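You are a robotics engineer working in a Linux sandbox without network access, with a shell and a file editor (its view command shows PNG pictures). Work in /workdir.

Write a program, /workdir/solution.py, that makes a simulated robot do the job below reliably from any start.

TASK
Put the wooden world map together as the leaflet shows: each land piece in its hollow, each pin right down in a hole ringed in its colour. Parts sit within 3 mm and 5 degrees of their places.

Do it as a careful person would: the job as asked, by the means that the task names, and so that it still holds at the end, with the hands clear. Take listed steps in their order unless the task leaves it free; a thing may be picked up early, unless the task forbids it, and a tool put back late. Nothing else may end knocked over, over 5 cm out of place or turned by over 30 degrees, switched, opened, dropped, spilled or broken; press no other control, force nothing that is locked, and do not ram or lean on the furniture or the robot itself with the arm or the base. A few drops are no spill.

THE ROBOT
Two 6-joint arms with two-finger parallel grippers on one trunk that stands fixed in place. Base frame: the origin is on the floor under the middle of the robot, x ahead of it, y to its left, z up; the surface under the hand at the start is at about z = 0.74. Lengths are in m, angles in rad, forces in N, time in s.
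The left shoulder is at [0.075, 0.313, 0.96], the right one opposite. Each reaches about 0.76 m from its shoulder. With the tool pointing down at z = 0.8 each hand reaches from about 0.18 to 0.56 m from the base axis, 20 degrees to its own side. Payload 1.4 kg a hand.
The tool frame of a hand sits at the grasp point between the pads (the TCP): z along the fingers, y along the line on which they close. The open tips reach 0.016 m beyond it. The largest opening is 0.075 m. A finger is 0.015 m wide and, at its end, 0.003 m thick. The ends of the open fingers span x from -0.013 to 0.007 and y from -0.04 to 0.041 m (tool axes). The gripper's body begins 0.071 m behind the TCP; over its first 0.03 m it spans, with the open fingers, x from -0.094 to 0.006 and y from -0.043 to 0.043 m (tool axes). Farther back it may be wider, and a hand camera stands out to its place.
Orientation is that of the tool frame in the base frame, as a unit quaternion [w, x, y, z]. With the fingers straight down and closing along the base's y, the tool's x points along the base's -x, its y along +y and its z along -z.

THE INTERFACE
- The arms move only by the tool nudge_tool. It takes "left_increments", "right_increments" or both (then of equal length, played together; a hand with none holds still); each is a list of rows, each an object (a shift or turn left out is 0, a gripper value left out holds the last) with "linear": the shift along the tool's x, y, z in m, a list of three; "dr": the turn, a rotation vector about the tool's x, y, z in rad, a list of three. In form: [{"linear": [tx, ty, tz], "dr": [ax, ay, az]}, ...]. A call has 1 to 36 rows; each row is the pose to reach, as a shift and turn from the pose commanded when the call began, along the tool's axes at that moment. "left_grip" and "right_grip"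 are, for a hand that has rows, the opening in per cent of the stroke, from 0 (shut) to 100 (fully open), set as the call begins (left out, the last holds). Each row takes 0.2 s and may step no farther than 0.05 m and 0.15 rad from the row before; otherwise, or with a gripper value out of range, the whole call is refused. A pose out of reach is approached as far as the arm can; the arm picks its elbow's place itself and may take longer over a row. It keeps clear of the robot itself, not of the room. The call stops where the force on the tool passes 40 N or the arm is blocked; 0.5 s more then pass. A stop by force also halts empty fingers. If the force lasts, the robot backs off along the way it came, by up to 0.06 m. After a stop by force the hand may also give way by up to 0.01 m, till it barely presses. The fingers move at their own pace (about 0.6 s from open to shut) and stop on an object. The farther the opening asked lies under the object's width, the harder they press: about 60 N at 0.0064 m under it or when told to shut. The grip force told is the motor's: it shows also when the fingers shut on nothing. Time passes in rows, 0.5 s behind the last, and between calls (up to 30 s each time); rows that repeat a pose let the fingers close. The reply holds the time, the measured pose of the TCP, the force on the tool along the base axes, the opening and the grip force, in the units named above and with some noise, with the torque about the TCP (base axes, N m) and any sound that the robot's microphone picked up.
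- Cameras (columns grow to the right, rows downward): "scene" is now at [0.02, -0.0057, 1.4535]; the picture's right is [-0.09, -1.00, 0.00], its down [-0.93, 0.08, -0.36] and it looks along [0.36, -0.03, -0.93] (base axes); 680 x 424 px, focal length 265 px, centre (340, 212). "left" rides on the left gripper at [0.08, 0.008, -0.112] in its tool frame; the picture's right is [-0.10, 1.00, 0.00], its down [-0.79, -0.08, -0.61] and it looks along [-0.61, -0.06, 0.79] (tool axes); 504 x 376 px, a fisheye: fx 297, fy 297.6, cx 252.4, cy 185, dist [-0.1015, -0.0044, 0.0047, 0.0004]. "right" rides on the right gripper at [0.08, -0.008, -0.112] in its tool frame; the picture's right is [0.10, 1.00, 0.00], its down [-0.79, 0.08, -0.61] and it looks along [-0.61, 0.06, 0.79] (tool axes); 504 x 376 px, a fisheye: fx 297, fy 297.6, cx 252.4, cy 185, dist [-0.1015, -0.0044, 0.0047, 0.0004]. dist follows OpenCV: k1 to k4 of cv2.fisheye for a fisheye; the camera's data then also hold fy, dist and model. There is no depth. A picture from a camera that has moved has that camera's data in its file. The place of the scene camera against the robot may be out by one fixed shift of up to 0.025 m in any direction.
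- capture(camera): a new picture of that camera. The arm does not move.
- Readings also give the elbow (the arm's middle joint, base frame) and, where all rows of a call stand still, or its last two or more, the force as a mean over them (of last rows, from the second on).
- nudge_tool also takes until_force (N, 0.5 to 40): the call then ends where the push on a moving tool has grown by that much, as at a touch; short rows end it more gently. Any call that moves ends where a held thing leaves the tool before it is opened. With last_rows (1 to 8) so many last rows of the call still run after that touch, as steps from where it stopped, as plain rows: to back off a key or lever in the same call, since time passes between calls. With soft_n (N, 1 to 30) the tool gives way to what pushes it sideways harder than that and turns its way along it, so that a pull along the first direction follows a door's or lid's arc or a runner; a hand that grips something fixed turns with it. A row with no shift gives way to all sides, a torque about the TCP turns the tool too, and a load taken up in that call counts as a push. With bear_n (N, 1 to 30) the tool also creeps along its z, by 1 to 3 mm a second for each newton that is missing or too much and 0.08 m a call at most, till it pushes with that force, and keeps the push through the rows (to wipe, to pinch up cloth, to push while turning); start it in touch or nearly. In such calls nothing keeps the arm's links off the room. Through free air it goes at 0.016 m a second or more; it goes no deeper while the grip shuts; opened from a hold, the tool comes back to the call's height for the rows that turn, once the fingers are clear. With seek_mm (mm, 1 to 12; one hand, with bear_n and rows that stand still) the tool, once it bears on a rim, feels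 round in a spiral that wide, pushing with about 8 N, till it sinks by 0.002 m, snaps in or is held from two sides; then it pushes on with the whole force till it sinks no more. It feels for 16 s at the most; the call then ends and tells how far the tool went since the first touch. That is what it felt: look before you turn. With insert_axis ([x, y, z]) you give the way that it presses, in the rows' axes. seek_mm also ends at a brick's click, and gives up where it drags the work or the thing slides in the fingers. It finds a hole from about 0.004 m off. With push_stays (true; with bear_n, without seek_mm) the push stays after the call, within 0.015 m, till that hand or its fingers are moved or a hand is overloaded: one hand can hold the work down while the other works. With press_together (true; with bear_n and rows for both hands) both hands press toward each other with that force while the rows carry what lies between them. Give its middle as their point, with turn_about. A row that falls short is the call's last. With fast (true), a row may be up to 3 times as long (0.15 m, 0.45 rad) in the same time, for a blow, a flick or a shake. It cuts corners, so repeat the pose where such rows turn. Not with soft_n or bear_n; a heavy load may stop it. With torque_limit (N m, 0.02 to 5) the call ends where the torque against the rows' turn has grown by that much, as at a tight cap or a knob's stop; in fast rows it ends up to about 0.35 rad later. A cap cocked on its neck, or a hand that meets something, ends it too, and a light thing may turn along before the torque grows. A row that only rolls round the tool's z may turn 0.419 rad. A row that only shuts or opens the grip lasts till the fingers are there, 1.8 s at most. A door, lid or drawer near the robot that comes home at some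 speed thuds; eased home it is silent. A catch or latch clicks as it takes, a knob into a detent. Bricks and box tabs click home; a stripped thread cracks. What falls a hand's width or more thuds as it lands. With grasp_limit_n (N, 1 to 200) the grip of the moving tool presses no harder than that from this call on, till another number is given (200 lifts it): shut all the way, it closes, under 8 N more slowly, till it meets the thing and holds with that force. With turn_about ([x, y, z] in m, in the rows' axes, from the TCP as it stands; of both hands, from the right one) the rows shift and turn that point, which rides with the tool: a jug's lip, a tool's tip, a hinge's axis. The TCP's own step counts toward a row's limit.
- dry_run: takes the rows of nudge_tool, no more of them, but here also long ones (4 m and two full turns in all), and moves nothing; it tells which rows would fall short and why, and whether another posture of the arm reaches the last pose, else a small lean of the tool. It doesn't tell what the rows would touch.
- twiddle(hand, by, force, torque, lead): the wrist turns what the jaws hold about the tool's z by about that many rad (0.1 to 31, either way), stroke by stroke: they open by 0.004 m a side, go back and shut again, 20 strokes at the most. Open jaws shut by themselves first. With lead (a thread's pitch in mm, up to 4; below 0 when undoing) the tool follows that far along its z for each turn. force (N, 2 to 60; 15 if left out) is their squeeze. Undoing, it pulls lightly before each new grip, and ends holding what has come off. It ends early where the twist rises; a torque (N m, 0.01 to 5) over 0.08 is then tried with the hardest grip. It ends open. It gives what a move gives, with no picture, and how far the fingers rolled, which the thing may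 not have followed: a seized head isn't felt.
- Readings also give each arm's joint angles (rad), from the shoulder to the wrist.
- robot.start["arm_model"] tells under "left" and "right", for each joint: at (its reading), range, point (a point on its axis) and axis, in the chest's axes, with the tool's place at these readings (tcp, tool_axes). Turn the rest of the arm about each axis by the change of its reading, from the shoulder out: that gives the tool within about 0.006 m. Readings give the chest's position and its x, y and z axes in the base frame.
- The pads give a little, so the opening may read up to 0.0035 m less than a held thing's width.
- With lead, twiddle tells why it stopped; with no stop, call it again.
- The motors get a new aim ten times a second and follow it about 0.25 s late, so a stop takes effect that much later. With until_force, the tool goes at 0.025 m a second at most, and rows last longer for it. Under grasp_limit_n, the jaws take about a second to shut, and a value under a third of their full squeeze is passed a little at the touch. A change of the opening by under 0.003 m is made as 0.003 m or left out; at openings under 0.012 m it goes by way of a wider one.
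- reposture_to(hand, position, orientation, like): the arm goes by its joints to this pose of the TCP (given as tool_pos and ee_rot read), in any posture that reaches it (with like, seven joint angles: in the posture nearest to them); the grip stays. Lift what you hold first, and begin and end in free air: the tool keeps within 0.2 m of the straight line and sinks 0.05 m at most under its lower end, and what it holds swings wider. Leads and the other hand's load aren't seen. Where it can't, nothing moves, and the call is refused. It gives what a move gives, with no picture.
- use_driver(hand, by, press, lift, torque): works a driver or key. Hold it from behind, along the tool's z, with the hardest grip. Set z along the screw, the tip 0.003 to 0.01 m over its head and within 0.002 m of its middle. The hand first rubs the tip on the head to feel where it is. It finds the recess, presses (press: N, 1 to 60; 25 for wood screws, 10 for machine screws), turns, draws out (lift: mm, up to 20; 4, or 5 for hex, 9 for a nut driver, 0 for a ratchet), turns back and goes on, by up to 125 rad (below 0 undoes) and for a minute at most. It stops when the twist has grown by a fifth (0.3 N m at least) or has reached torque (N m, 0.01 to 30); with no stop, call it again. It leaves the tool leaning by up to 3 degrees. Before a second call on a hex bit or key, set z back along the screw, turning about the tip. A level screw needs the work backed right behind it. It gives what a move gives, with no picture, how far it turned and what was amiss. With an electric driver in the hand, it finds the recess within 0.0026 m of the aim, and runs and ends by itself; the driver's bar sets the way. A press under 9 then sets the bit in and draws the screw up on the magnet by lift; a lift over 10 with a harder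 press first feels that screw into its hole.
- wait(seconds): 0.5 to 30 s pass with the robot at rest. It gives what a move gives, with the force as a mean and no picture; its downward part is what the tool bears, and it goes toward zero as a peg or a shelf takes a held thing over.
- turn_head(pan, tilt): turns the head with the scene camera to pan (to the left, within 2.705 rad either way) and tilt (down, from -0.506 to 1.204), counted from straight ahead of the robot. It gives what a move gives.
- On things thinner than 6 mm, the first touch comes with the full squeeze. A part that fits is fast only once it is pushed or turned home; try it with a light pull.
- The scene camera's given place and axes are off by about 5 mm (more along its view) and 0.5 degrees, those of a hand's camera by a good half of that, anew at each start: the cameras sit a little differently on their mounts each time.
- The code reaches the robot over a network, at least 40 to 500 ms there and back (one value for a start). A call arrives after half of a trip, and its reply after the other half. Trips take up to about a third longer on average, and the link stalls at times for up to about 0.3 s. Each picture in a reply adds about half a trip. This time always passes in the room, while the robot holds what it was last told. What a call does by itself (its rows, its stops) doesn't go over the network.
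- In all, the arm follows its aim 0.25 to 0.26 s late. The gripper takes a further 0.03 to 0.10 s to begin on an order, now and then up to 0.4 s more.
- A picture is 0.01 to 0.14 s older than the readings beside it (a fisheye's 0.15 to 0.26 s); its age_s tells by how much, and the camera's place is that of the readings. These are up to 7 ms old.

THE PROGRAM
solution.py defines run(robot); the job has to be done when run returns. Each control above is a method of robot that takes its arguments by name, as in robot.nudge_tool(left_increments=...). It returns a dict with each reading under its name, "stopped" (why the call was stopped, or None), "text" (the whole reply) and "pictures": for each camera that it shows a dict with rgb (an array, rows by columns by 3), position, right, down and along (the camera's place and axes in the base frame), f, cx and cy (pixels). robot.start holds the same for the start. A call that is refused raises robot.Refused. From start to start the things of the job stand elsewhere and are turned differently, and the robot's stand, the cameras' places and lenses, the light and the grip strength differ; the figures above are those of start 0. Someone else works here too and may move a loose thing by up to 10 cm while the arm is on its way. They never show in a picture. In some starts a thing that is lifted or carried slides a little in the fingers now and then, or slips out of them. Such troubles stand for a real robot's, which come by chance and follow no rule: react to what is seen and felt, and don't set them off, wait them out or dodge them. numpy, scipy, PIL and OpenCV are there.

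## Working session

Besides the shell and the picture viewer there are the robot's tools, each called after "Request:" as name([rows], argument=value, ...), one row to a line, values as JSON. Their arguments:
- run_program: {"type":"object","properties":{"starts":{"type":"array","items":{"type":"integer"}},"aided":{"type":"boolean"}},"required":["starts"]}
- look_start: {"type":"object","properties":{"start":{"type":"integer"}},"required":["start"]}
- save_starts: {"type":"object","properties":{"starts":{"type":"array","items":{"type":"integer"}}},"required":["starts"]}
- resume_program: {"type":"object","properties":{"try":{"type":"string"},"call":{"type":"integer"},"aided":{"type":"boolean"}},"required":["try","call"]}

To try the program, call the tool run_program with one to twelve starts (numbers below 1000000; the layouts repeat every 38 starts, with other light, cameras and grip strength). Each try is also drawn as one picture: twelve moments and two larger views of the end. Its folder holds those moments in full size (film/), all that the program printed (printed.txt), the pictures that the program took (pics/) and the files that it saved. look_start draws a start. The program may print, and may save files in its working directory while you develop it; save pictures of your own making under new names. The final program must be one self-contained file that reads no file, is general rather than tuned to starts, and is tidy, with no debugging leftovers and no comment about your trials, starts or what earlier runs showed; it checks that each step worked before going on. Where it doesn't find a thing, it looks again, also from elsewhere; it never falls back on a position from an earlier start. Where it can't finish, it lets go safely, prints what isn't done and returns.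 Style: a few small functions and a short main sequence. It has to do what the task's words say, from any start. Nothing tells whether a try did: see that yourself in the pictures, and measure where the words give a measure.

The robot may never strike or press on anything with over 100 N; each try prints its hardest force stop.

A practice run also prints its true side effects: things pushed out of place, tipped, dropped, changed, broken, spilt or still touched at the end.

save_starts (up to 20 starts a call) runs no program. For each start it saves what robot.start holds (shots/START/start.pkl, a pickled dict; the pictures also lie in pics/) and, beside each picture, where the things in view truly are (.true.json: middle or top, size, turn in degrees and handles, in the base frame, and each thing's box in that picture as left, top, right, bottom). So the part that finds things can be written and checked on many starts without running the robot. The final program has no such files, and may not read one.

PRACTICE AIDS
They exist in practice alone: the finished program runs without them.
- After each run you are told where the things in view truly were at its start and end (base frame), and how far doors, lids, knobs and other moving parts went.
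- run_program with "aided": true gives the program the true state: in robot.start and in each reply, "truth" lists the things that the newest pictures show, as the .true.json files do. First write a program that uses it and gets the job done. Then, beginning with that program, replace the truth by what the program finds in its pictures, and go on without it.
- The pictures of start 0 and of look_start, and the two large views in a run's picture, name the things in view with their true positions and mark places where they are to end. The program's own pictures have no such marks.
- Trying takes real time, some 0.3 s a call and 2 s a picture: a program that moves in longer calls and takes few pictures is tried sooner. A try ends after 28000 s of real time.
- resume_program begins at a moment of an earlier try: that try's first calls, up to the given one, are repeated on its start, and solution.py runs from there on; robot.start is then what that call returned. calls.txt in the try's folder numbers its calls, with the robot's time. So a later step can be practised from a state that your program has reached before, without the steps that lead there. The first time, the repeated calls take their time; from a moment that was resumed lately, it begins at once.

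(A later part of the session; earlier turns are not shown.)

```bash
cd /workdir && cat src/e_plan.py src/f_work.py
```

```text
# ---------------------------------------------------------------- planning

MAP_CELL, MAP_CORNER, MAP_SHAPE = 0.002, np.array([-0.4, -1.1]), (750, 1100)
HOVER = 0.055
LEANS = (0.0, 0.15, 0.3, 0.45, 0.6, 0.75, 0.87, -0.2, -0.4)
SIDE_LOOK = (0.45, 0.6, 0.75)


def hand_cloud(opening):
    """Points on the hand in the tool frame, each with the gap that it should keep."""
    plate = along(np.array([[0.007, -0.071], [0.007, TIP], [-PAD_HALF, TIP - 0.001], [-0.088, -0.071]]), 0.007, 0, False)[0]
    plate = np.vstack([plate, [[0.007, TIP], [-PAD_HALF, TIP - 0.001]]])
    thickness = np.interp(-plate[:, 1], [-TIP, 0.011, 0.06], [0.003, 0.0075, 0.028])
    parts = [np.column_stack([plate[:, 0], side * (opening / 2 + out * thickness), plate[:, 1]])
             for side in (1, -1) for out in (0, 1)]
    parts.append(np.mgrid[-0.102:0.011:0.028, -0.06:0.061:0.03, -0.1:-0.07:0.028].reshape(3, -1).T)
    parts.append(np.mgrid[0.068:0.1:0.015, -0.022:0.023:0.022, -0.13:-0.097:0.016].reshape(3, -1).T)
    parts += [at_height(0.04 * circle(8)[0] - [0.044, 0], z) for z in (-0.13, -0.18, -0.24)]
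    points = np.vstack(parts)
    return points, 0.035 * np.maximum(norm(points[:, ::2] - [0, TIP]) - 0.01, 0)


def height_map(things):
    heights = np.full(MAP_SHAPE, TABLE, np.float32)
    for thing in things:
        points = apply(thing.pose, thing.cloud)
        np.maximum.at(heights, map_cells(points), points[:, 2])
    base_plate = map_cells(BASE_PLATE[::2])
    heights[slice(*base_plate[0]), slice(*base_plate[1])] = 0.9
    for side in (1, -1):
        cv2.circle(heights, [int(cell) for cell in map_cells(ARM_FOOT * [1, side, 1])[::-1]], int(0.078 / MAP_CELL), 1.02, -1)
    return cv2.dilate(heights, np.ones((3, 3)))


def map_cells(points):
    cells = np.clip(((points[..., :2] - MAP_CORNER) / MAP_CELL + 0.5).astype(int), 0, np.array(MAP_SHAPE) - 1)
    return cells[..., 0], cells[..., 1]


def clearance(heights, tools, cloud):
    points = apply(tools, cloud[0])
    return (points[..., 2] - cloud[1] - heights[map_cells(points)]).min(-1)


def slant(tools):
    return np.arccos(np.clip(-tools[..., 2, 2], -1, 1))


def posture_cost(arm, tools, spare=0.04):
    """Small for easy postures, infinite for those that leave a joint less than the given angle to spare."""
    joints = arm.joints_for(tools)
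    room = np.minimum(joints - JOINT_LOW, JOINT_HIGH - joints)
    cost = slant(tools) + abs(joints) @ [0, 0, 0, 0, 0.2, 0.1] + 2 * np.maximum(0.25 - room, 0).sum(-1)
    return np.where(room.min(-1) > spare, cost, np.inf)


def hold_from_above(point, lean, bite):
    """The tool's pose with its pads centred on a point of a part's top and reaching down past it by the bite."""
    attitude = pointing_down(0, lean)
    pad = filled(np.array([[PAD_HALF, TIP], [-PAD_HALF, TIP], [-0.025, -0.004], [PAD_HALF, -0.004]]), 0.001)
    pad = apply(attitude, np.insert(pad, 1, 0, axis=1))
    top = pad[:, 2].min() + bite
    return shift(*(point - [*pad[pad[:, 2] < top, :2].mean(0), top])) @ attitude


def pinches(outline):
    """For each direction, where the outline has two facing sides to take it by: place, direction, width and cost."""
    border, middle = along(outline, 0.0005, 0)[0], filled(outline).mean(0)
    for direction in np.radians(np.arange(0, 360, 6)):
        axes = turn('z', direction)[:2, :2]
        x, y = ((border - middle) @ axes).T
        found = []
        for offset in np.arange(-0.016, 0.0161, 0.002):
            strips = [y[abs(x - offset - s) < 0.003] for s in (-0.0055, 0, 0.0055)]
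            if all(len(strip) for strip in strips):
                high, low = np.array([[strip.max(), strip.min()] for strip in strips]).T
                slopes = np.array([high[2] - high[0], low[2] - low[0]]) / 0.011
                cost = abs(slopes).max() + 0.5 * abs(slopes[0] - slopes[1]) + 15 * abs(offset)
                cost += 50 * (np.ptp(high) + np.ptp(low))
                found.append((cost, high.max() - low.min(), offset, (high.max() + low.min()) / 2))
        cost, width, *place = min([entry for entry in found if entry[1] < 0.062], default=(np.inf, 0))
        if cost < 1.4:
            yield middle + axes @ place, direction, width, cost


def ways_to_hold_pin():
    """From above, from the side at various angles to its axis, and end to end while it lies."""
    top, lying = np.array([0, 0, HEAD_LENGTH]), shift(z=(HEAD_LENGTH - SHAFT_LENGTH) / 2) @ turn('y', np.pi / 2)
    yield from ((hold_from_above(top, lean, 0.011), 2 * HEAD_RADIUS, 0.0) for lean in LEANS if lean < 0.7)
    for angle in np.radians(np.outer((1, -1), (40, 45, 50, 60, 75, 90, 105, 120, 130))).ravel():
        bite = (0.0046 - PAD_HALF * abs(np.cos(angle))) / abs(np.sin(angle))
        yield shift(z=0.0085) @ pointing_down(0, angle) @ shift(z=bite - TIP), 2 * HEAD_RADIUS, 0.2
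    for way, aside, lean in itertools.product((1, -1), (0.003, 0, -0.003, -0.005, -0.007, -0.009), LEANS):
        hold = turn('z', way * np.pi / 2) @ hold_from_above(np.array([aside, 0, HEAD_RADIUS]), lean, 0.0106)
        yield lying @ hold, HEAD_LENGTH + SHAFT_LENGTH, 2 + 100 * abs(aside)


def ways_to_hold_piece(piece):
    """By its knob if it has one, else by two of its sides."""
    if piece.knob is None:
        top, bite, pinched = piece.thick, 0.007, pinches(piece.outline)
    else:
        top, bite = piece.thick + KNOB_HEIGHT, 0.013
        pinched = [(piece.knob, direction, 2 * KNOB_RADIUS, 0.0) for direction in np.radians(np.arange(0, 360, 10))]
    holds = [hold_from_above(np.array([0, 0, top]), lean, bite) for lean in LEANS]
    for (place, direction, width, cost), hold in itertools.product(pinched, holds):
        yield shift(*place) @ turn('z', direction) @ hold, width, cost


def ways_to_press():
    """With a corner of the shut fingertips on a pin's head; best leaning back, which aims the push away from the base."""
    top = np.array([0, 0, HEAD_LENGTH])
    return [(hold_from_above(top, lean, 0.0006), 0.0, 0.15 * (lean > 0)) for lean in LEANS if lean]


def columns(holds):
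    """The tool's poses in the part's frame, the widths between the pads, and what speaks against each."""
    return [np.array(column) for column in zip(*holds)]


def alike_poses(part, pose):
    """The poses that are as good as the given one: a pin may be turned about its axis."""
    if not isinstance(part, Pin):
        return pose[None]
    if pose[2, 2] > 0.7:
        return pose @ turn('z', np.radians(np.arange(0, 360, 10)))
    return pose @ turn('z', np.arctan2(pose[2, 1], pose[2, 0]) + np.array([0, np.pi]))


def open_width(width):
    return np.minimum(width + 0.013, STROKE)


def grasp_costs(arm, heights, part, pose, holds, leeway=0.0):
    """For each hold, the cheapest tool pose at a place that is in reach and clear, and its cost."""
    tools = alike_poses(part, pose) @ holds[0][:, None]
    costs = np.maximum(*(posture_cost(arm, shift(z=z) @ tools, 0.04 - 14 * leeway) for z in (0, HOVER)))
    openings = np.ceil(open_width(holds[1]) / 0.002) * 0.002
    for opening in np.unique(openings):
        chosen = np.isfinite(costs) & (openings == opening)[:, None]
        gaps = clearance(heights, tools[chosen], hand_cloud(opening))
        costs[chosen] += np.where(gaps > -leeway, 0, np.inf)
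    best = np.arange(len(costs)), costs.argmin(1)
    return tools[best], costs[best]


def first_leg(arms, heights, part, holds, goal, stops=list, leeway=0.0):
    """Plans the part's way to its goal, if need be by way of stops where it is put down and taken anew.

    Gives the arm, the tool's pose for the grasp, the width held and the place to go to. The hold chosen counts as a
    little worse from then on, so that a second try differs from the first.
    """
    widths, own = (np.tile(column, len(arms)) for column in holds[1:])

    def costs_at(pose):
        return map(np.concatenate, zip(*(grasp_costs(arm, heights, part, pose, holds, leeway) for arm in arms)))

    (tools, start), (last_tools, end) = costs_at(part.pose), costs_at(goal.pose)
    places, costs, onward = [goal], (end + 15 * np.maximum(slant(last_tools) - 0.65, 0))[None], np.zeros(1)
    if (start + own + costs).min() > 1.8 and np.isfinite(start).any():
        places += stops()
        costs = np.array([costs[0], *(list(costs_at(place.pose))[1] for place in places[1:])])
        onward = np.append(0, np.full(len(costs) - 1, np.inf))
        for _ in range(4):
            onward[1:] = 1.2 + (costs[1:] + own + (costs + onward[:, None]).min(0)).min(1)
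    total = start + own + costs + onward[:, None]
    if np.isfinite(total).any():
        stop, k = np.unravel_index(total.argmin(), total.shape)
        holds[2][k % len(holds[2])] += 0.5
        note('plan', part.name, arms[k * len(arms) // len(own)].name, 'to', places[stop].name, places[stop].pose[:2, 3], 'cost %.2f' % total.min(), 'hold', k % len(holds[0]), 'lean %.2f' % slant(tools[k]), 'leeway', leeway)
        return arms[k * len(arms) // len(own)], tools[k], widths[k], places[stop]
    if leeway:
        raise Setback('no way to take the %s to its place' % part.name)
    return first_leg(arms, heights, part, holds, goal, stops, 0.002)


def free_path(arm, heights, goal, cloud, margin):
    """Joint poses that lead to the goal, raised and drawn in only as far as obstacles ask for it."""
    ends = np.array([arm.tool_at(arm.aim), goal])
    inward = arm.base[:2, 3] - ends[:, :2, 3]
    inward /= norm(inward)[:, None]
    wanted = min(margin, *clearance(heights, ends, cloud)) - 0.002
    best = -np.inf, None
    for rise, draw in sorted(itertools.product((0, 0.015, 0.03, 0.06, 0.1, 0.16), (0, 0.05, 0.1, 0.16, -0.06)),
                             key=lambda way: way[0] + 1.5 * abs(way[1])):
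        lift = np.maximum(ends[:, 2, 3].min() + rise - ends[:, 2, 3], 0)
        corners = np.clip(arm.joints_for(shift(*(draw * inward).T, lift) @ ends), JOINT_LOW, JOINT_HIGH)
        corners = [arm.aim, *corners, arm.joints_for(goal)]
        path = np.vstack([arm.between(a, b, 0.008) for a, b in zip(corners, corners[1:])])
        gap = clearance(heights, arm.tool_at(path), cloud).min()
        if gap > best[0]:
            best = gap, corners[1:]
        if gap > wanted:
            break
    return best[1] if best[0] > min(wanted, 0) else None


def viewpoints(arm, heights, targets, distances, swings, leans, margin):
    """Tool poses from which the hand's camera sees a target just ahead of the fingers, the easiest first."""
    poses = []
    for target, distance, swing, lean in itertools.product(targets, distances, swings, leans):
        attitude = pointing_down(np.arctan2(*(target[1::-1] - arm.base[1::-1, 3])) + swing, lean)
        poses.append(shift(*target) @ attitude @ shift(*(distance * np.array([0.37, 0, -0.93]) - arm.mount[:3, 3])))
    poses = np.array(poses)
    costs = posture_cost(arm, poses)
    costs[clearance(heights, poses, hand_cloud(STROKE)) < margin] = np.inf
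    return poses[np.argsort(costs)[:np.isfinite(costs).sum()]]



# ---------------------------------------------------------------- the workplace

class Workplace:
    """The two arms, and what is known of the things on the table."""

    def __init__(self, robot):
        self.robot = robot
        self.arms = [Arm(robot, 'left', 1), Arm(robot, 'right', -1)]
        self.board, self.holder, self.leaflet = Board(), Slab('pin holder', **HOLDER), Leaflet()
        self.pieces = self.board.pieces
        self.holes = [hole for piece in self.pieces for hole in piece.holes]
        self.pins = [Pin(hole.colour) for hole in self.holes]
        self.unparked, self.head_error, self.head_doubt, self.not_table = list(self.arms), np.eye(4), 0.0, None
        self.chance = np.random.default_rng(0)
        for part in self.pieces + self.pins:
            part.holds = columns(ways_to_hold_pin() if part in self.pins else ways_to_hold_piece(part))

    def things(self, but=False):
        """Everything whose pose is known, but for a thing and what is in it."""
        things = [self.board, self.leaflet, self.holder, *self.pieces, *self.pins]
        return [thing for thing in things if thing.pose is not None and not thing.is_in(but)]

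    def time_is_up(self):
        return max(arm.time for arm in self.arms) > TIME_ALLOWED

    def part_in(self, place):
        return next((part for part in self.pieces + self.pins if part.within is place), None)

    def found_loose(self, thing, pose):
        """Notes where a thing lies. The holder looks the same either way round, so it is taken to have turned least."""
        turned_round = thing is self.holder and thing.pose is not None and pose[:2, 0] @ thing.pose[:2, 0] < 0
        thing.put(pose @ turn('z', np.pi * turned_round))

    def free_spots(self, part, toward, room):
        """Spots of bare table with some room round a part, first those on its way toward a point."""
        taken = np.vstack([self.not_table, *(apply(thing.pose, thing.cloud[::7])[:, :2] for thing in self.things(but=part))])
        spots = np.mgrid[0.22:0.62:0.02, -0.6:0.61:0.02].reshape(2, -1).T
        spots = spots[KDTree(taken).query(spots)[0] > norm(part.cloud).max() + room]
        return spots[np.argsort(norm(spots - part.pose[:2, 3]) + 1.5 * norm(spots - toward[:2]))]

    def stops(self, part, toward):
        """Places where a part can wait on its way: spots of bare table and, for a pin, free holes of the holder."""
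        chosen = []
        for spot in self.free_spots(part, toward, 0.025):
            if len(chosen) < 20 and all(norm(spot - other) > 0.055 for other in chosen):
                chosen.append(spot)
        places = [Place('spot on the table', shift(*spot, TABLE + part.thick) @ turn('z', direction) @ part.under_top)
                  for spot in chosen for direction in np.radians(np.arange(0, 360, 45))]
        holes = self.holder.holes if isinstance(part, Pin) and self.holder.pose is not None else []
        return places + [hole for hole in holes if self.part_in(hole) is None]

    # ------------------------------------------------------------ moving about

    def travel(self, arm, goal, opening=None, margin=0.012):
        """Takes an arm to a pose clear of everything, with the other arm out of the way."""
        self.park(but=arm)
        self.unparked = [arm]
        points, gaps = hand_cloud(max(arm.opening, opening or 0))
        load = self.part_in(arm)
        if load is not None:
            extra = apply(load.offset, load.cloud[::5])
            points, gaps = np.vstack([points, extra]), np.append(gaps, np.zeros(len(extra)))
        corners = free_path(arm, height_map(self.things(but=arm)), goal, (points, gaps), margin)
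        if corners is None:
            raise Setback('no free way for the %s arm' % arm.name)
        arm.follow(corners, 0.035 if load is None else 0.025, opening)

    def park(self, but=None):
        for arm in [arm for arm in self.unparked if arm is not but]:
            others, self.unparked = [other for other in self.unparked if other is not arm], []
            try:
                self.travel(arm, arm.tool_at(np.array([1.7 * arm.side, -0.15, 1.9, 1.3, 0, 0])), margin=0.04)
            except Setback:
                self.unparked = others + [arm]
                raise
            self.unparked = others

    def views_of(self, point, count, best_leans=LEANS):
        """Up to so many pictures of a point from a hand's camera, each from another side."""
        arms = [arm for arm in self.arms if self.part_in(arm)] or self.arms
        arms = sorted(arms, key=lambda arm: norm(arm.base[:2, 3] - point[:2]))
        for leans, arm, swing in itertools.product((best_leans, LEANS), arms, (0, 1.2, -1.2, 0.6, -0.6)):
            poses = viewpoints(arm, height_map(self.things(but=arm)), [point], (0.22, 0.26, 0.3), [swing], leans, 0.035)
            if len(poses) and not self.time_is_up():
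                self.travel(arm, poses[0], None if self.part_in(arm) else STROKE, margin=0.03)
                yield arm.look()
                count -= 1
                if not count:
                    return

    # ------------------------------------------------------------ getting the bearings

    def survey(self, pan=0.0):
        """Finds the board, the leaflet and the loose wooden parts roughly, in a picture from the head."""
        self.park()
        self.robot.turn_head(pan=pan, tilt=1.1)
        view = View(self.robot.capture(camera='scene')['pictures']['scene'])
        view.pose, view.grey = self.head_error @ view.pose, view.table_grey()
        seen = find_board(view, self.board, (0.4, 0), 0.3, np.radians(np.arange(0, 360, 4)), 0.01)
        if seen is None:
            raise Setback('the board is not to be seen')
        if self.board.pose is None or norm(apply(seen, self.board.cloud) - apply(self.board.pose, self.board.cloud)).max() > self.head_doubt:
            self.board.put(levelled(seen))
        correction = self.board.pose @ inv(seen)
        view.pose, self.head_error, self.head_doubt = correction @ view.pose, correction @ self.head_error, 0.015
        self.leaflet.put(find_leaflet(view, self.board))
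        plate = Thing('base plate', np.eye(4))
        plate.cloud = at_height(filled(BASE_PLATE, 0.003), 0.86)
        loose = [slab for slab in [*self.pieces, self.holder] if slab.within is None]
        for slab, pose in share_out(view, loose, [plate, self.board, self.leaflet]).items():
            self.found_loose(slab, pose)
        places, colours, _ = view.flatten((0.4, 0), (0.35, 0.8), TABLE, 0.01)
        grey = (norm(view.tints(colours)) < 0.1) & (abs(np.log(colours / view.grey + 0.01).mean(-1) + 0.2) < 0.5)
        covered = view.sample(cv2.dilate(view.hidden_by(self.things()), np.ones((5, 5))), view.project(places)) > 0
        self.not_table = places[~grey & ~covered][:, :2]
        note('survey', [(t.name[:5], t.pose[:2, 3].round(3).tolist()) for t in self.things()])
        return view

    def calibrate(self):
        """Looks at the board from many postures, to learn its place and how far each arm is off its readings."""
        sightings = []
        for arm in self.arms:
            targets = apply(self.board.pose, np.array([[east, 0, BOARD_TOP] for east in (-0.13, 0, 0.13)]))
            poses = viewpoints(arm, height_map(self.things()), targets, (0.3, 0.23), (0, -0.7, 0.7, -1.4, 1.4),
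                               (0.1, -0.15, 0.5), 0.045)
            joints, pictures, greys, visited = arm.joints_for(poses), [], [], [0]
            while len(visited) < 8:
                visited.append(norm((joints[:, None] - joints[visited]) * [1.5, 1.5, 1.5, 1.5, 1.5, 0.6]).min(1).argmax())
            for k in visited[:1] + sorted(visited[1:], key=lambda k: joints[k, 5]):
                self.travel(arm, poses[k], STROKE, margin=0.04)
                view = arm.look()
                pictures.append(view.rgb)
                greys.append(view.table_grey(self.things()))
                seen = find_board(view, self.board, self.board.pose[:2, 3], 0.07,
                                  heading(self.board.pose) + np.radians(np.arange(-9, 10, 3)), 0.08)
                if seen is not None:
                    sightings.append((arm, arm.joints, inv(view.pose) @ seen))
                    self.explain(sightings)
            arm.find_mount(np.mean(pictures, 0))
            arm.grey = np.exp(np.log(greys).mean(0))
        self.head_doubt = 0.05
        enough = all(sum(sighting[0] is arm for sighting in sightings) >= 5 for arm in self.arms)
        if not enough or self.explain(sightings) > 3:
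            raise Setback("the pictures of the board don't agree")

    def explain(self, sightings):
        """Fits the board's place and the arms' slack to the sightings; gives how much is left unexplained."""
        spread = np.tile([0.05] * 6 + [0.015] * 4, 2)
        start = np.concatenate([self.board.pose[:2, 3], [heading(self.board.pose)], *(arm.slack for arm in self.arms)])
        groups = [(arm, *map(np.array, zip(*(sighting[1:] for sighting in sightings if sighting[0] is arm))))
                  for arm in self.arms if any(sighting[0] is arm for sighting in sightings)]

        def misses(values):
            self.board.put(shift(*values[:2], TABLE) @ turn('z', values[2]))
            self.arms[0].slack, self.arms[1].slack = np.split(values[3:], 2)
            ahead = shift(0, -0.05, 0.2)
            off = [to_twist(inv(ahead) @ seen @ inv(self.board.pose) @ arm.tool_at(joints) @ arm.mount @ ahead)
                   for arm, joints, seen in groups]
            return np.append(np.vstack(off) / ([0.001] * 3 + [0.005] * 3), values[3:] / spread)

        left = misses(least_squares(misses, start, loss='soft_l1', x_scale=0.01).x)
        if len(sightings) > 14: note('explain', np.sqrt(np.mean(left[:-len(spread)] ** 2)))
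        return np.sqrt(np.mean(left[:-len(spread)] ** 2))

    # ------------------------------------------------------------ finding things with a hand's camera

    def refresh(self, view, thing, spread=None, least_share=0.55):
        """Corrects the pose of a thing, and first of what it is in, by a picture; tells whether it was there."""
        if not isinstance(thing, Thing):
            return True
        if not self.refresh(view, thing.within, least_share=0.25 if thing in self.pieces else least_share):
            return False
        if isinstance(thing, Place):
            return True
        pose, usual, spans = expectation(thing)
        if isinstance(thing, Pin):
            pose, share = view.fit(thing.edges, pose, spread or usual, spans, foot=not isinstance(thing.within, Place))
            seen = share > 0.3 if thing.within in self.arms else share > 0.55 and view.shows_colour(thing, pose)
        else:
            hide = [part for part in self.things() if part is not thing and (part in self.pins or part.within in self.arms)]
            pose, share = view.fit(thing.edges, pose, spread or usual, spans, hide, foot=thing.within is None)
            seen = share > least_share
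        note('  refresh %s %.2f' % (thing.name, share), to_twist(inv(thing.pose) @ pose) * 1000, '' if seen else 'UNSEEN')
        if seen:
            thing.put(pose, thing.within)
        return seen

    def check(self, view, part):
        """Measures how a part sits in the place that it was put in; tells whether it is in there."""
        place, is_pin = part.within, isinstance(part, Pin)
        spread = [0.0003, 0.0003, 0.004, 0.005, 0.005, 0.005, 0.5] if is_pin else [0.002, 0.002, 0.003, 0.03, 0.03, 0.03, 0.2]
        for height in (0, 0.006) if is_pin else (0,):
            part.offset = shift(z=height)
            if self.refresh(view, part, spread):
                off = apparent(misfit(part, place.pose), (part.pose - view.pose)[:3, 3])
                note('CHECK', part.name, misfit(part, place.pose).mean(0) * 1000, 'app %.1f top %.1f' % (norm(off.mean(0)) * 1000, off[:, 2].max() * 1000), 'ang %.0f' % np.degrees(np.arccos(-(part.pose - view.pose)[2, 3] / norm((part.pose - view.pose)[:3, 3]))), truth(part))
                if is_pin or norm(off.mean(0)) < 0.0021 and off[:, 2].max() < 0.0026:
                    part.offset[2, 3] *= is_pin
                    self.refresh(view, part)
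                    part.put(settled(part), place)
                    return True
        part.offset = np.eye(4)
        return False

    def recognise(self, view, thing, point):
        """Searches a picture round a point for a thing, wherever and however it may lie there."""
        if thing is self.board:
            seen = find_board(view, thing, point[:2], 0.13, heading(thing.pose) + np.radians(np.arange(-45, 46, 3)), 0.02)
            if seen is not None:
                thing.put(seen)
            return seen is not None
        if isinstance(thing, Pin) and self.holder.pose is not None and norm(self.holder.pose[:2, 3] - point[:2]) < 0.08:
            if self.recognise(view, self.holder, point) and thing.within in self.holder.holes:
                return True
        others = [other for other in self.things(but=thing) if other is not self.leaflet]
        hide = [other for other in [*self.pins, *self.holes] if other.pose is not None and other is not thing]
        pose = find_loose(view, thing, point, height_map(others), hide if isinstance(thing, Pin) else ())
        if pose is None:
            return False
        self.found_loose(thing, pose)
        if thing is self.holder:
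            self.count_pins(view, thing)
        return True

    def count_pins(self, view, slab):
        """Notes which pin stands in which hole of the holder or of a piece."""
        for hole in slab.holes:
            known = self.part_in(hole)
            if view.sample(view.blind, view.project(apply(hole.pose, self.pins[0].cloud))[None]).mean() > 0.3:
                continue
            if known is not None and slab is self.holder and not view.shows_colour(known, hole.pose):
                known.put(None)
            for pin in self.pins:
                missing = pin.pose is None and hole.colour in (pin.colour, None)
                if missing and self.part_in(hole) is None and view.shows_colour(pin, hole.pose):
                    pin.put(hole.pose, hole)
        note('pins', [self.part_in(hole) and self.part_in(hole).colour for hole in slab.holes])

    def places_to_look(self, thing):
        """Where a thing was last, then where the head sees it, then all over the table; and how many looks each gets."""
        last = None if thing.pose is None else thing.pose[:3, 3]
        if last is not None:
            yield last, 3
        if isinstance(thing, Pin):
            thing.put(None)
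        for pan in (0, 0.5, -0.5):
            view = self.survey(pan)
            if isinstance(thing, Pin):
                found = view.matches(thing, (0.45, 0), (0.3, 0.7), TABLE, 8, self.things(but=thing))
                points = [pose[:3, 3] for score, pose in found if score > 0.1 and in_reach(pose)][:2]
                yield from ((point, 3) for point in points)
                if self.holder.pose is not None:
                    yield self.holder.pose[:3, 3], 2
            elif thing.pose is not None:
                yield thing.pose[:3, 3], 2
        sweep = at_height(np.mgrid[0.24:0.65:0.19, -0.63:0.64:0.18].reshape(2, -1).T, TABLE)
        for point in sweep if last is None else sorted(sweep, key=lambda point: norm(point - last)):
            yield point, 1

    def confirm(self, part):
        """Looks whether a part is still in its place, which may itself have been moved; if not, it counts as loose."""
        if any(self.check(view, part) for view in self.views_of(part.pose[:3, 3], 2, SIDE_LOOK)):
            return True
        self.locate(self.board if part.is_in(self.board) else part.within.within)
        if part.pose is not None and any(self.check(view, part) for view in self.views_of(part.pose[:3, 3], 3, SIDE_LOOK)):
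            return True
        part.put(part.pose)
        return False

    def locate(self, thing):
        """Finds a thing with a hand's camera; tells whether it did."""
        if isinstance(thing.within, Place) and self.confirm(thing):
            return True
        for point, looks in self.places_to_look(thing):
            if any(self.recognise(view, thing, point) for view in self.views_of(point, looks)):
                return True
        return False
```

```bash
cd /workdir && cat src/g_job.py
```

```text
# ---------------------------------------------------------------- handling the parts

def sight(work, arm, part, tool):
    """Looks at a part again; gives the tool's pose for the grasp, moved along. A pin gets lined up by the fingers."""
    before = part.pose
    if not work.refresh(arm.look(), part) or norm(misfit(part, before)[:, :2]).max() > 0.025:
        raise Setback('the %s is no longer where it was' % part.name)
    moved = part.pose @ inv(before) @ tool
    return shift(*(moved - tool)[:3, 3]) @ tool if isinstance(part, Pin) else moved


def descend(arm, tool, within):
    arm.reach(tool, within)
    note('at', to_twist(inv(tool) @ arm.tool) * 1000, force(arm))
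    if norm(arm.tool[:3, 3] - tool[:3, 3]) > within + 0.003:
        raise Setback("the fingers of the %s hand don't get down" % arm.name)


def shut_on(arm, part, width):
    arm.grip(0)
    note('width %.1f %.1f' % (width * 1000, arm.opening * 1000))
    if not (2 * HEAD_RADIUS if isinstance(part, Pin) else width) - 0.005 < arm.opening < width + 0.003:
        arm.grip(open_width(width))
        raise Setback('the fingers missed the %s' % part.name)


def grasp(work, arm, part, tool, width):
    """Shuts the fingers on a part, guided by the hand's camera."""
    tool = sight(work, arm, part, tool)
    descend(arm, shift(z=0.022) @ tool, 0.0045)
    descend(arm, sight(work, arm, part, tool), 0.0013)
    shut_on(arm, part, width)
    work.refresh(arm.look(), part)


def grasp_lying(work, arm, pin, tool, width):
    """Shuts the fingers on a lying pin. They first feel for the ground, whose height tells how far off the pin lies."""
    hold = inv(pin.pose) @ tool
    tool = sight(work, arm, pin, tool)
    arm.touch_down(tool)
    felt = shift(z=(arm.tool - tool)[2, 3] + 0.0014)
    note('felt %.1f' % (felt[2, 3] * 1000))
    pin.put(felt @ pin.pose)
    arm.rise(HOVER)
    tool = sight(work, arm, pin, felt @ tool)
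    descend(arm, shift(z=0.018) @ tool, 0.0045)
    descend(arm, tool, 0.0013)
    shut_on(arm, pin, width)
    pin.put(shift(*(tool - arm.tool)[:3, 3]) @ arm.tool @ inv(hold))


def pose_for(work, arm, part, place):
    """The part's pose in a place, relative to that, which suits the way it is held."""
    holds, heights = (inv(part.offset)[None], np.array([arm.opening])), height_map(work.things(but=arm))
    for leeway in (0, 0.002, 0.004):
        tools, costs = grasp_costs(arm, heights, part, place.pose, holds, leeway)
        if np.isfinite(costs[0]):
            return inv(place.pose) @ tools[0] @ part.offset
    raise Setback("the %s can't be put into the %s as it is held" % (part.name, place.name))


def compare(work, arm, part, place):
    """Measures the held part and its place in one picture; tells whether the place is still there."""
    view = arm.look()
    seen = work.refresh(view, part) or isinstance(part, Pin) or work.refresh(view, part, [0.006] * 3 + [0.2] * 3)
    if arm.opening < 0.005 or not seen:
        raise Setback('the %s has slipped in the fingers' % part.name)
    return work.refresh(view, place)


def hover(work, arm, part, place):
    """Brings the held part over its place; gives the pose that it is to have in there."""
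    for _ in range(3):
        seat = pose_for(work, arm, part, place)
        work.travel(arm, shift(z=place.depth + 0.02) @ place.pose @ seat @ inv(part.offset))
        if compare(work, arm, part, place):
            return seat
        if not (work.confirm if place in work.holes else work.locate)(place.within):
            break
    raise Setback('the %s is not to be seen' % place.name)


def lower(arm, part, target, heights):
    arm.go(arm.joints_for(shift(z=heights) @ target @ inv(part.offset)), 0.004)


def measure(work, arm, part, place, seat):
    """How far the held part is from its seat, along the base's axes."""
    compare(work, arm, part, place)
    note('INSERT', part.name, misfit(part, place.pose @ seat).mean(0) * 1000, to_twist(inv(place.pose @ seat) @ part.pose)[3:] * 1000, force(arm), truth(part))
    return misfit(part, place.pose @ seat).mean(0)


def past_rim(arm, piece, off):
    """Whether a piece that is so far off its seat is in its hollow."""
    ray = (piece.pose - arm.tool @ arm.mount)[:3, 3]
    return norm(apparent(off[None], ray))[0] < 0.002 and off[2] < HOLLOW_DEPTH - 0.0012


def insert(work, arm, part, place, seat):
    """Lowers the held part into its place. After a landing on the rim it is lifted and aimed anew, ever farther aside."""
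    target = place.pose @ seat
    lower(arm, part, target, [place.depth + 0.003])
    off = measure(work, arm, part, place, seat)
    for attempt in range(14):
        aside = 0.14 * place.depth * np.sqrt(max(attempt - 1, 0)) * circle(13)[0][5 * attempt % 13]
        yaw = heading(inv(place.pose @ seat) @ part.pose)
        target = shift(*0.8 * (aside - off[:2])) @ target @ turn('z', -0.8 * yaw)
        lower(arm, part, target, (place.depth + 0.008, place.depth - 0.001, -0.008))
        off = measure(work, arm, part, place, seat)
        if isinstance(part, Slab):
            if past_rim(arm, part, off):
                return
        elif place.colour is None:
            if off[2] < place.depth / 2:
                return
        elif off[2] < place.depth + min(0.0006 * attempt - 0.0024, 0) and norm(off[:2]) < 0.007:
            arm.push(part.pose[:3, 3], off[2], np.array([[0, 0, -PIN_PUSH]]))
            if measure(work, arm, part, place, seat)[2] < max(off[2] - 0.002, 0.7 * place.depth):
                return
    raise Setback("the %s doesn't go into the %s" % (part.name, place.name))


def let_go(arm, part, place=None):
    part.put(part.pose, place)
    arm.play([arm.joints] * 2)
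    arm.grip(open_width(arm.opening))
    arm.rise(HOVER)


def carry(work, part, goal):
    """Takes a part one leg toward its goal. A pin that a leaning hand has pushed in may stand askew, so it is pressed."""
    arm, tool, width, place = first_leg(work.arms, height_map(work.things(but=part)), part, part.holds, goal,
                                        lambda: work.stops(part, goal.pose[:3, 3]))
    work.travel(arm, shift(z=HOVER) @ tool, open_width(width))
    (grasp_lying if isinstance(part, Pin) and part.within is None else grasp)(work, arm, part, tool, width)
    part.put(part.pose, arm)
    arm.rise(0.04)
    seat = hover(work, arm, part, place)
    if place.depth:
        insert(work, arm, part, place, seat)
    else:
        arm.touch_down(place.pose @ seat @ inv(part.offset))
    let_go(arm, part, place if place.depth else None)
    if place in work.holes and slant(arm.tool) > 0.55:
        press_home(work, part)


def press_home(work, pin):
    """Presses on a pin's head with the shut fingertips, rocking them a little so that it settles upright."""
    pin.put(settled(pin), pin.within)
    heights = height_map(work.things(but=pin))
    arm, tool, *_ = first_leg(work.arms, heights, pin, columns(ways_to_press()), pin.within)
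    work.travel(arm, shift(z=0.03) @ tool, 0.0)
    before = pin.pose
    if work.refresh(arm.look(), pin.within):
        arm.reach(shift(*(pin.pose - before)[:3, 3] + [0, 0, 0.004]) @ tool, 0.0013)
        rocking = 7 * np.array([[0, 0], *circle(5)[0], [1, 0], [0, 0]])
        arm.push(pin.pose[:3, 3] + [0, 0, HEAD_LENGTH], 0.007 + pin.offset[2, 3], at_height(rocking, -PIN_PUSH))
        arm.rise(0.03)


def advance(work, part, goal):
    """Does the next thing that brings a part nearer to its goal, and looks whether it worked."""
    if part.within is goal:
        press_home(work, part)
    else:
        carry(work, part, goal)
    if part.within is not None and not work.confirm(part):
        raise Setback("the %s doesn't sit right" % part.name)


def put_aside(work, arm, part):
    """Sets a part down, as it is held, on a free spot of the table in easy reach."""
    spots = work.free_spots(part, np.array([0.4, 0.4 * arm.side]), 0.04)
    down = shift(*spots.T, TABLE - apply(part.pose, part.cloud)[:, 2].min())[:, None]
    tools = (down @ turn('z', [0, 0.8, -0.8, 1.6, -1.6]) @ shift(*-part.pose[:2, 3]) @ arm.tool).reshape(-1, 4, 4)
    tools = tools[np.isfinite(posture_cost(arm, tools))]
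    tools = tools[clearance(height_map(work.things(but=arm)), tools, hand_cloud(open_width(arm.opening))) > -0.006]
    if not len(tools):
        raise Setback('there is no room to put the %s down' % part.name)
    work.travel(arm, shift(z=0.04) @ tools[0])
    arm.touch_down(tools[0])
    let_go(arm, part)


def free_hands(work):
    """After a setback: lifts the hands clear, and puts down what they still hold."""
    for arm in list(work.unparked):
        part = work.part_in(arm)
        if part is None:
            arm.grip(arm.opening + 0.006)
        arm.rise(max(TABLE + 0.1 - arm.tool[2, 3], 0))
        if part is not None and arm.opening > 0.005:
            put_aside(work, arm, part)
        elif part is not None:
            part.put(levelled(part.pose, TABLE + part.thick) @ part.under_top)


def bring(work, part, goal):
    """Takes a part to its goal. After a setback it is looked for and taken up anew, maybe with another hold."""
    troubled = False
    for _ in range(8):
        try:
            if troubled or any(work.part_in(arm) for arm in work.arms):
                free_hands(work)
            if work.time_is_up() or not goal.is_in(work.board):
                return
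            if (troubled or part.within is None) and not work.locate(part):
                return
            if not sits_in(part, goal):
                advance(work, part, goal)
            if sits_in(part, goal):
                return
            troubled = False
        except Setback as setback:
            note('SETBACK', setback)
            part.holds[2] += work.chance.uniform(0, 0.7, len(part.holds[2]))
            troubled = True
    if isinstance(part, Pin) and part.within is None:
        part.put(None)


# ---------------------------------------------------------------- the job

def get_bearings(work):
    for pan in (0, 0.3, -0.3):
        try:
            work.survey(pan)
            work.calibrate()
            work.survey()
            work.locate(work.holder)
            for pin in work.pins:
                if pin.pose is None:
                    work.locate(pin)
            return True
        except Setback as setback:
            print('Looking again:', setback)
    return False


def place_pieces(work):
    for piece in work.pieces:
        if piece.within is not piece.hollow:
            bring(work, piece, piece.hollow)
    return all(piece.within is piece.hollow for piece in work.pieces)


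def place_pins(work):
    """Fills the holes farthest from the holder first, while no pins stand in the way of the leaning hand."""
    holes = [hole for hole in work.holes if hole.is_in(work.board)]
    source = work.board if work.holder.pose is None else work.holder
    done = []
    for hole in sorted(holes, key=lambda hole: -norm(hole.pose[:2, 3] - source.pose[:2, 3])):
        pins = [pin for pin in work.pins if pin.colour == hole.colour and pin.within not in done]
        pin = min(pins, key=lambda pin: (pin.within is not hole, pin.within in work.holes, pin.pose is None))
        if work.part_in(hole) in (None, pin) and not sits_in(pin, hole):
            bring(work, pin, hole)
        if not hole.is_in(work.board):
            return
        done.append(hole)


def inspect(work):
    """Looks at every piece and its pins once more; what doesn't sit right counts as loose again."""
    for piece in work.pieces:
        if piece.within is piece.hollow:
            parts = [piece] + [pin for pin in work.pins if pin.is_in(piece)]
            for view in work.views_of(piece.pose[:3, 3], 1, SIDE_LOOK):
                parts = [part for part in parts if not work.check(view, part)]
                work.count_pins(view, piece)
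            for part in parts:
                if part.is_in(work.board):
                    work.confirm(part)


def undone(work):
    loose = [piece.name for piece in work.pieces if piece.within is not piece.hollow]
    return loose + ['the %s pin of %s' % (hole.colour, hole.within.name) for hole in work.holes
                    if not any(sits_in(pin, hole) for pin in work.pins)]


def run(robot):
    work = Workplace(robot)
    for attempt in range(4 if get_bearings(work) else 0):
        with contextlib.suppress(Setback):
            if place_pieces(work) or attempt:
                place_pins(work)
            free_hands(work)
            inspect(work)
            if not undone(work):
                break
    with contextlib.suppress(Setback):
        work.park()
    print('Not done: ' + ', '.join(undone(work)) if undone(work) else 'The map is complete.')
```

```bash
cd /workdir && ls && ls tools && cat tools/build.py tools/ed.py tools/rep.py tools/pr.sh tools/t_plan.py && ls runs 2>/dev/null | tail -20
```

```text
pics
runs
shots
solution.py
src
src_v1
src_v2
src_v3
src_v4
src_v5
start0
tools
v
ba_board.py
ba_finger.py
ba_joint.py
ba_piece.py
board.pkl
build.py
cam.py
crop.py
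ed.py
edge.py
exp1.py
exp2.py
exp3.py
exp4.py
exp5.py
explib.py
init_model.py
kin.py
kinfit.py
lib.py
mont.py
pr.sh
rectv.py
rep.py
replay.py
sb.sh
shim.py
t_bite.py
t_cal.py
t_chk.py
t_class.py
t_det.py
t_hand.py
t_holds.py
t_ins.py
t_inset.py
t_land.py
t_log.py
t_mount.py
t_over.py
t_pin0.py
t_pin1.py
t_plan.py
t_press.py
t_pressplan.py
t_res.py
t_seat.py
t_side.py
t_stat.py
t_tilt.py
t_track.py
t_xy.py
t_z.py
view.py
x_neg.py
x_self.py
x_tilt.py
import sys,glob,re,argparse,pickle,base64
p=argparse.ArgumentParser(); p.add_argument('exp',nargs='*'); p.add_argument('--final',action='store_true'); p.add_argument('--resume',nargs=2)
p.add_argument('--calls',type=int,default=750); p.add_argument('--setbacks',type=int,default=8); A=p.parse_args()
s=''.join(open(f).read() for f in sorted(glob.glob('/workdir/src/[a-z]_*.py')))
if A.final:
    s=''.join(l for l in s.splitlines(True) if not re.search(r'(^\s*|: )note\(',l))
else:
    s+='\nMAX_CALLS, MAX_SETBACKS, RESUME = %d, %d, None\n'%(A.calls,A.setbacks)
    if A.resume:
        st=pickle.load(open(glob.glob(f'/workdir/runs/{A.resume[0]}*')[0]+'/states.pkl','rb'))[int(A.resume[1])]
        s+='import pickle, base64\nRESUME = pickle.loads(base64.b64decode(%r))\n'%base64.b64encode(pickle.dumps(st))
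    s+=open('/workdir/tools/shim.py').read()
    for a in A.exp: s+='\n'+open(a).read()
compile(s,'solution.py','exec')
open('/workdir/solution.py','w').write(s.rstrip('\n')+'\n'); print(len(s.splitlines()),'lines')
def _p(f): return '/workdir/'+f if '/' in f else '/workdir/src/%s.py'%f
def sub(f,a,b,c=1):
    f=_p(f); s=open(f).read(); assert a in s,(f,a); open(f,'w').write(s.replace(a,b,c))
def between(f,a,b,new):
    f=_p(f); s=open(f).read(); i=s.index(a); j=s.index(b,i+1) if b else len(s); open(f,'w').write(s[:i]+new+s[j:])
import pickle,sys,re,glob; sys.path.insert(0,'/workdir/tools')
from lib import *
for d in sorted(sum([glob.glob('/workdir/runs/'+a+'*') for a in sys.argv[1:]],[])):
    L=open(d+'/printed.txt').read().splitlines(); print('==',d.split('/')[-1],L[-1][:60])
    for l in L:
        if re.search('SETBACK|RESYNC|SHORT|SOUND|REFUSED|Looking|Error|STOPPED',l): print(l[:150])
    ins=[]; 
    for l in L:
        if ' plan ' in l: ins.append(0)
        if 'INSERT' in l: ins[-1]+=1
    print('   inserts',''.join('%x'%min(i,15) for i in ins), 'surveys',sum(' survey ' in l for l in L))
    s,log=pickle.load(open(d+'/log.pkl','rb')); B=Board(); last={}; holes={}; pins={}
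    for n,k,r in log:
        for t in (r.get('truth') or []) if n=='capture' else []:
            if 'map pin' in t['name']: pins[id(t)]=t
            else: last[t['name']]=t
    if not last: continue
    B.put(tpose(last['map board'])); out=[]
    for p in B.pieces:
        t=last[NAMES[p.name]]; e=tw(p.hollow.pose,tpose(t)); out.append('%.1f/%.0f/%.0f'%(norm(e[:2]),e[2],np.degrees(abs(e[5])/1000))); p.put(p.hollow.pose)
    print('   pieces',*out); out=[]
    for h in [h for p in B.pieces for h in p.holes]:
        t=[t for t in pins.values() if norm(t['centre'][:2]-h.pose[:2,3])<0.004 and t['name'].startswith(h.colour)]
        out.append('%.0f/t%d'%(t[-1]['centre'][2]*1000-771,t[-1]['tilt']) if t else '-')
    print('   pins',*out)
#!/bin/bash
# pr.sh RUN from to [all]
awk -v a=$2 -v b=$3 '{c=substr($1,2)+0} c>=a&&c<=b' /workdir/runs/$1*/printed.txt | if [ -z "$4" ]; then grep -v "refresh.*\] $\|candidate"; else cat; fi | sed 's/  */ /g' | cut -c1-170
import sys,time; sys.path.insert(0,'/workdir/tools')
from lib import *
import lib
class R: pass
def scene(s):
    flip=s>=100; s%=100
    r=R(); r.start=pickle.load(open(f'/workdir/shots/{s}/start.pkl','rb'))
    w=Workplace(r); T=truth_of(s); by={t['name']:t for t in T}
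    w.board.put(tpose(by['map board'])); w.not_table=np.array([[0.17,y] for y in np.arange(-.8,.8,.01)])
    if 'map leaflet' in by:
        t=by['map leaflet']; w.leaflet.put(shift(*t['centre'][:2],TABLE)@turn('z',np.radians(t['yaw']+90))@shift(-t['size'][1]/2))
    for p in w.pieces:
        if NAMES[p.name] in by: p.put(tpose(by[NAMES[p.name]]))
    pins=[t for t in T if 'map pin' in t['name']]; up=[t for t in pins if t['tilt']<10]
    if 'pin holder' in by: w.holder.put(tpose(by['pin holder']))
    elif up:
        P=apply(inv(tpose(up[0])),np.array([t['centre'] for t in up]))
        w.holder.put(levelled(tpose(up[0])@shift(*(P.min(0)+[.054,.018,0])[:2])))
    for t in pins:
        free=[p for p in w.pins if p.pose is None and t['name'].startswith(p.colour)]
        if not free: continue
        if t['tilt']<10:
            h=min(w.holder.holes,key=lambda h:norm(h.pose[:3,3]-t['centre'])); free[0].put(h.pose,h)
        else: free[0].put(shift(*t['centre'][:2],TABLE+HEAD_RADIUS)@turn('z',np.radians(t['yaw']+(-90 if flip else 90)))@turn('y',np.pi/2)@shift(z=-.003))
    return w
if __name__=='__main__':
    notes=[]
    lib.note=lambda *a: notes.append(a)
    def bring(w,part,goal):
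        if part.pose is None: out.append(part.name[:3]+'?'); part.put(goal.pose,goal); return
        txt=''
        for _ in range(5):
            try: arm,tool,width,place=first_leg(w.arms,height_map(w.things(but=part)),part,part.holds,goal,lambda:w.stops(part,goal.pose[:3,3]))
            except Setback: txt+='NOWAY'; part.put(goal.pose,goal); break
            part.put(part.pose); hold=inv(part.pose)@tool
            tools,c=grasp_costs(arm,height_map(w.things(but=part)),part,place.pose,(hold[None],np.array([width])),notes[-1][-1])
            l1,l2=np.degrees(np.arccos(np.clip([-tool[2,2],-tools[0][2,2]],-1,1)))+.5
            txt+='%s%d>%d%s '%(arm.name[0].upper()+'!'*(notes[-1][-1]>0)+'='*int(abs(width-.03)<1e-9),l1,l2,'' if place is goal else place.name[0])
            part.put(tools[0]@inv(hold),place if place.depth else None)
            if place is goal: break
        if len(txt)>8 or max(l1 if 'NO' not in txt else 99,l2 if 'NO' not in txt else 99)>40: out.append(part.name[:3]+('/'+goal.within.name[:3] if isinstance(part,Pin) else '')+':'+txt.strip())
    lib.bring=bring
    for s in map(int,sys.argv[1:]):
        out=[]; w=scene(s); t=time.time(); lib.place_pieces(w); lib.place_pins(w)
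        print(s,'%.0fs'%(time.time()-t),' | '.join(out),flush=True)
020_start34
021_start34
022_start34
023_start22
023_start26
023_start7
023_start9
024_start9
025_start239
025_start252
025_start255
025_start263
026_start263
027_start228
027_start245
027_start246
027_start253
027_start293
027_start301
028_start246
```

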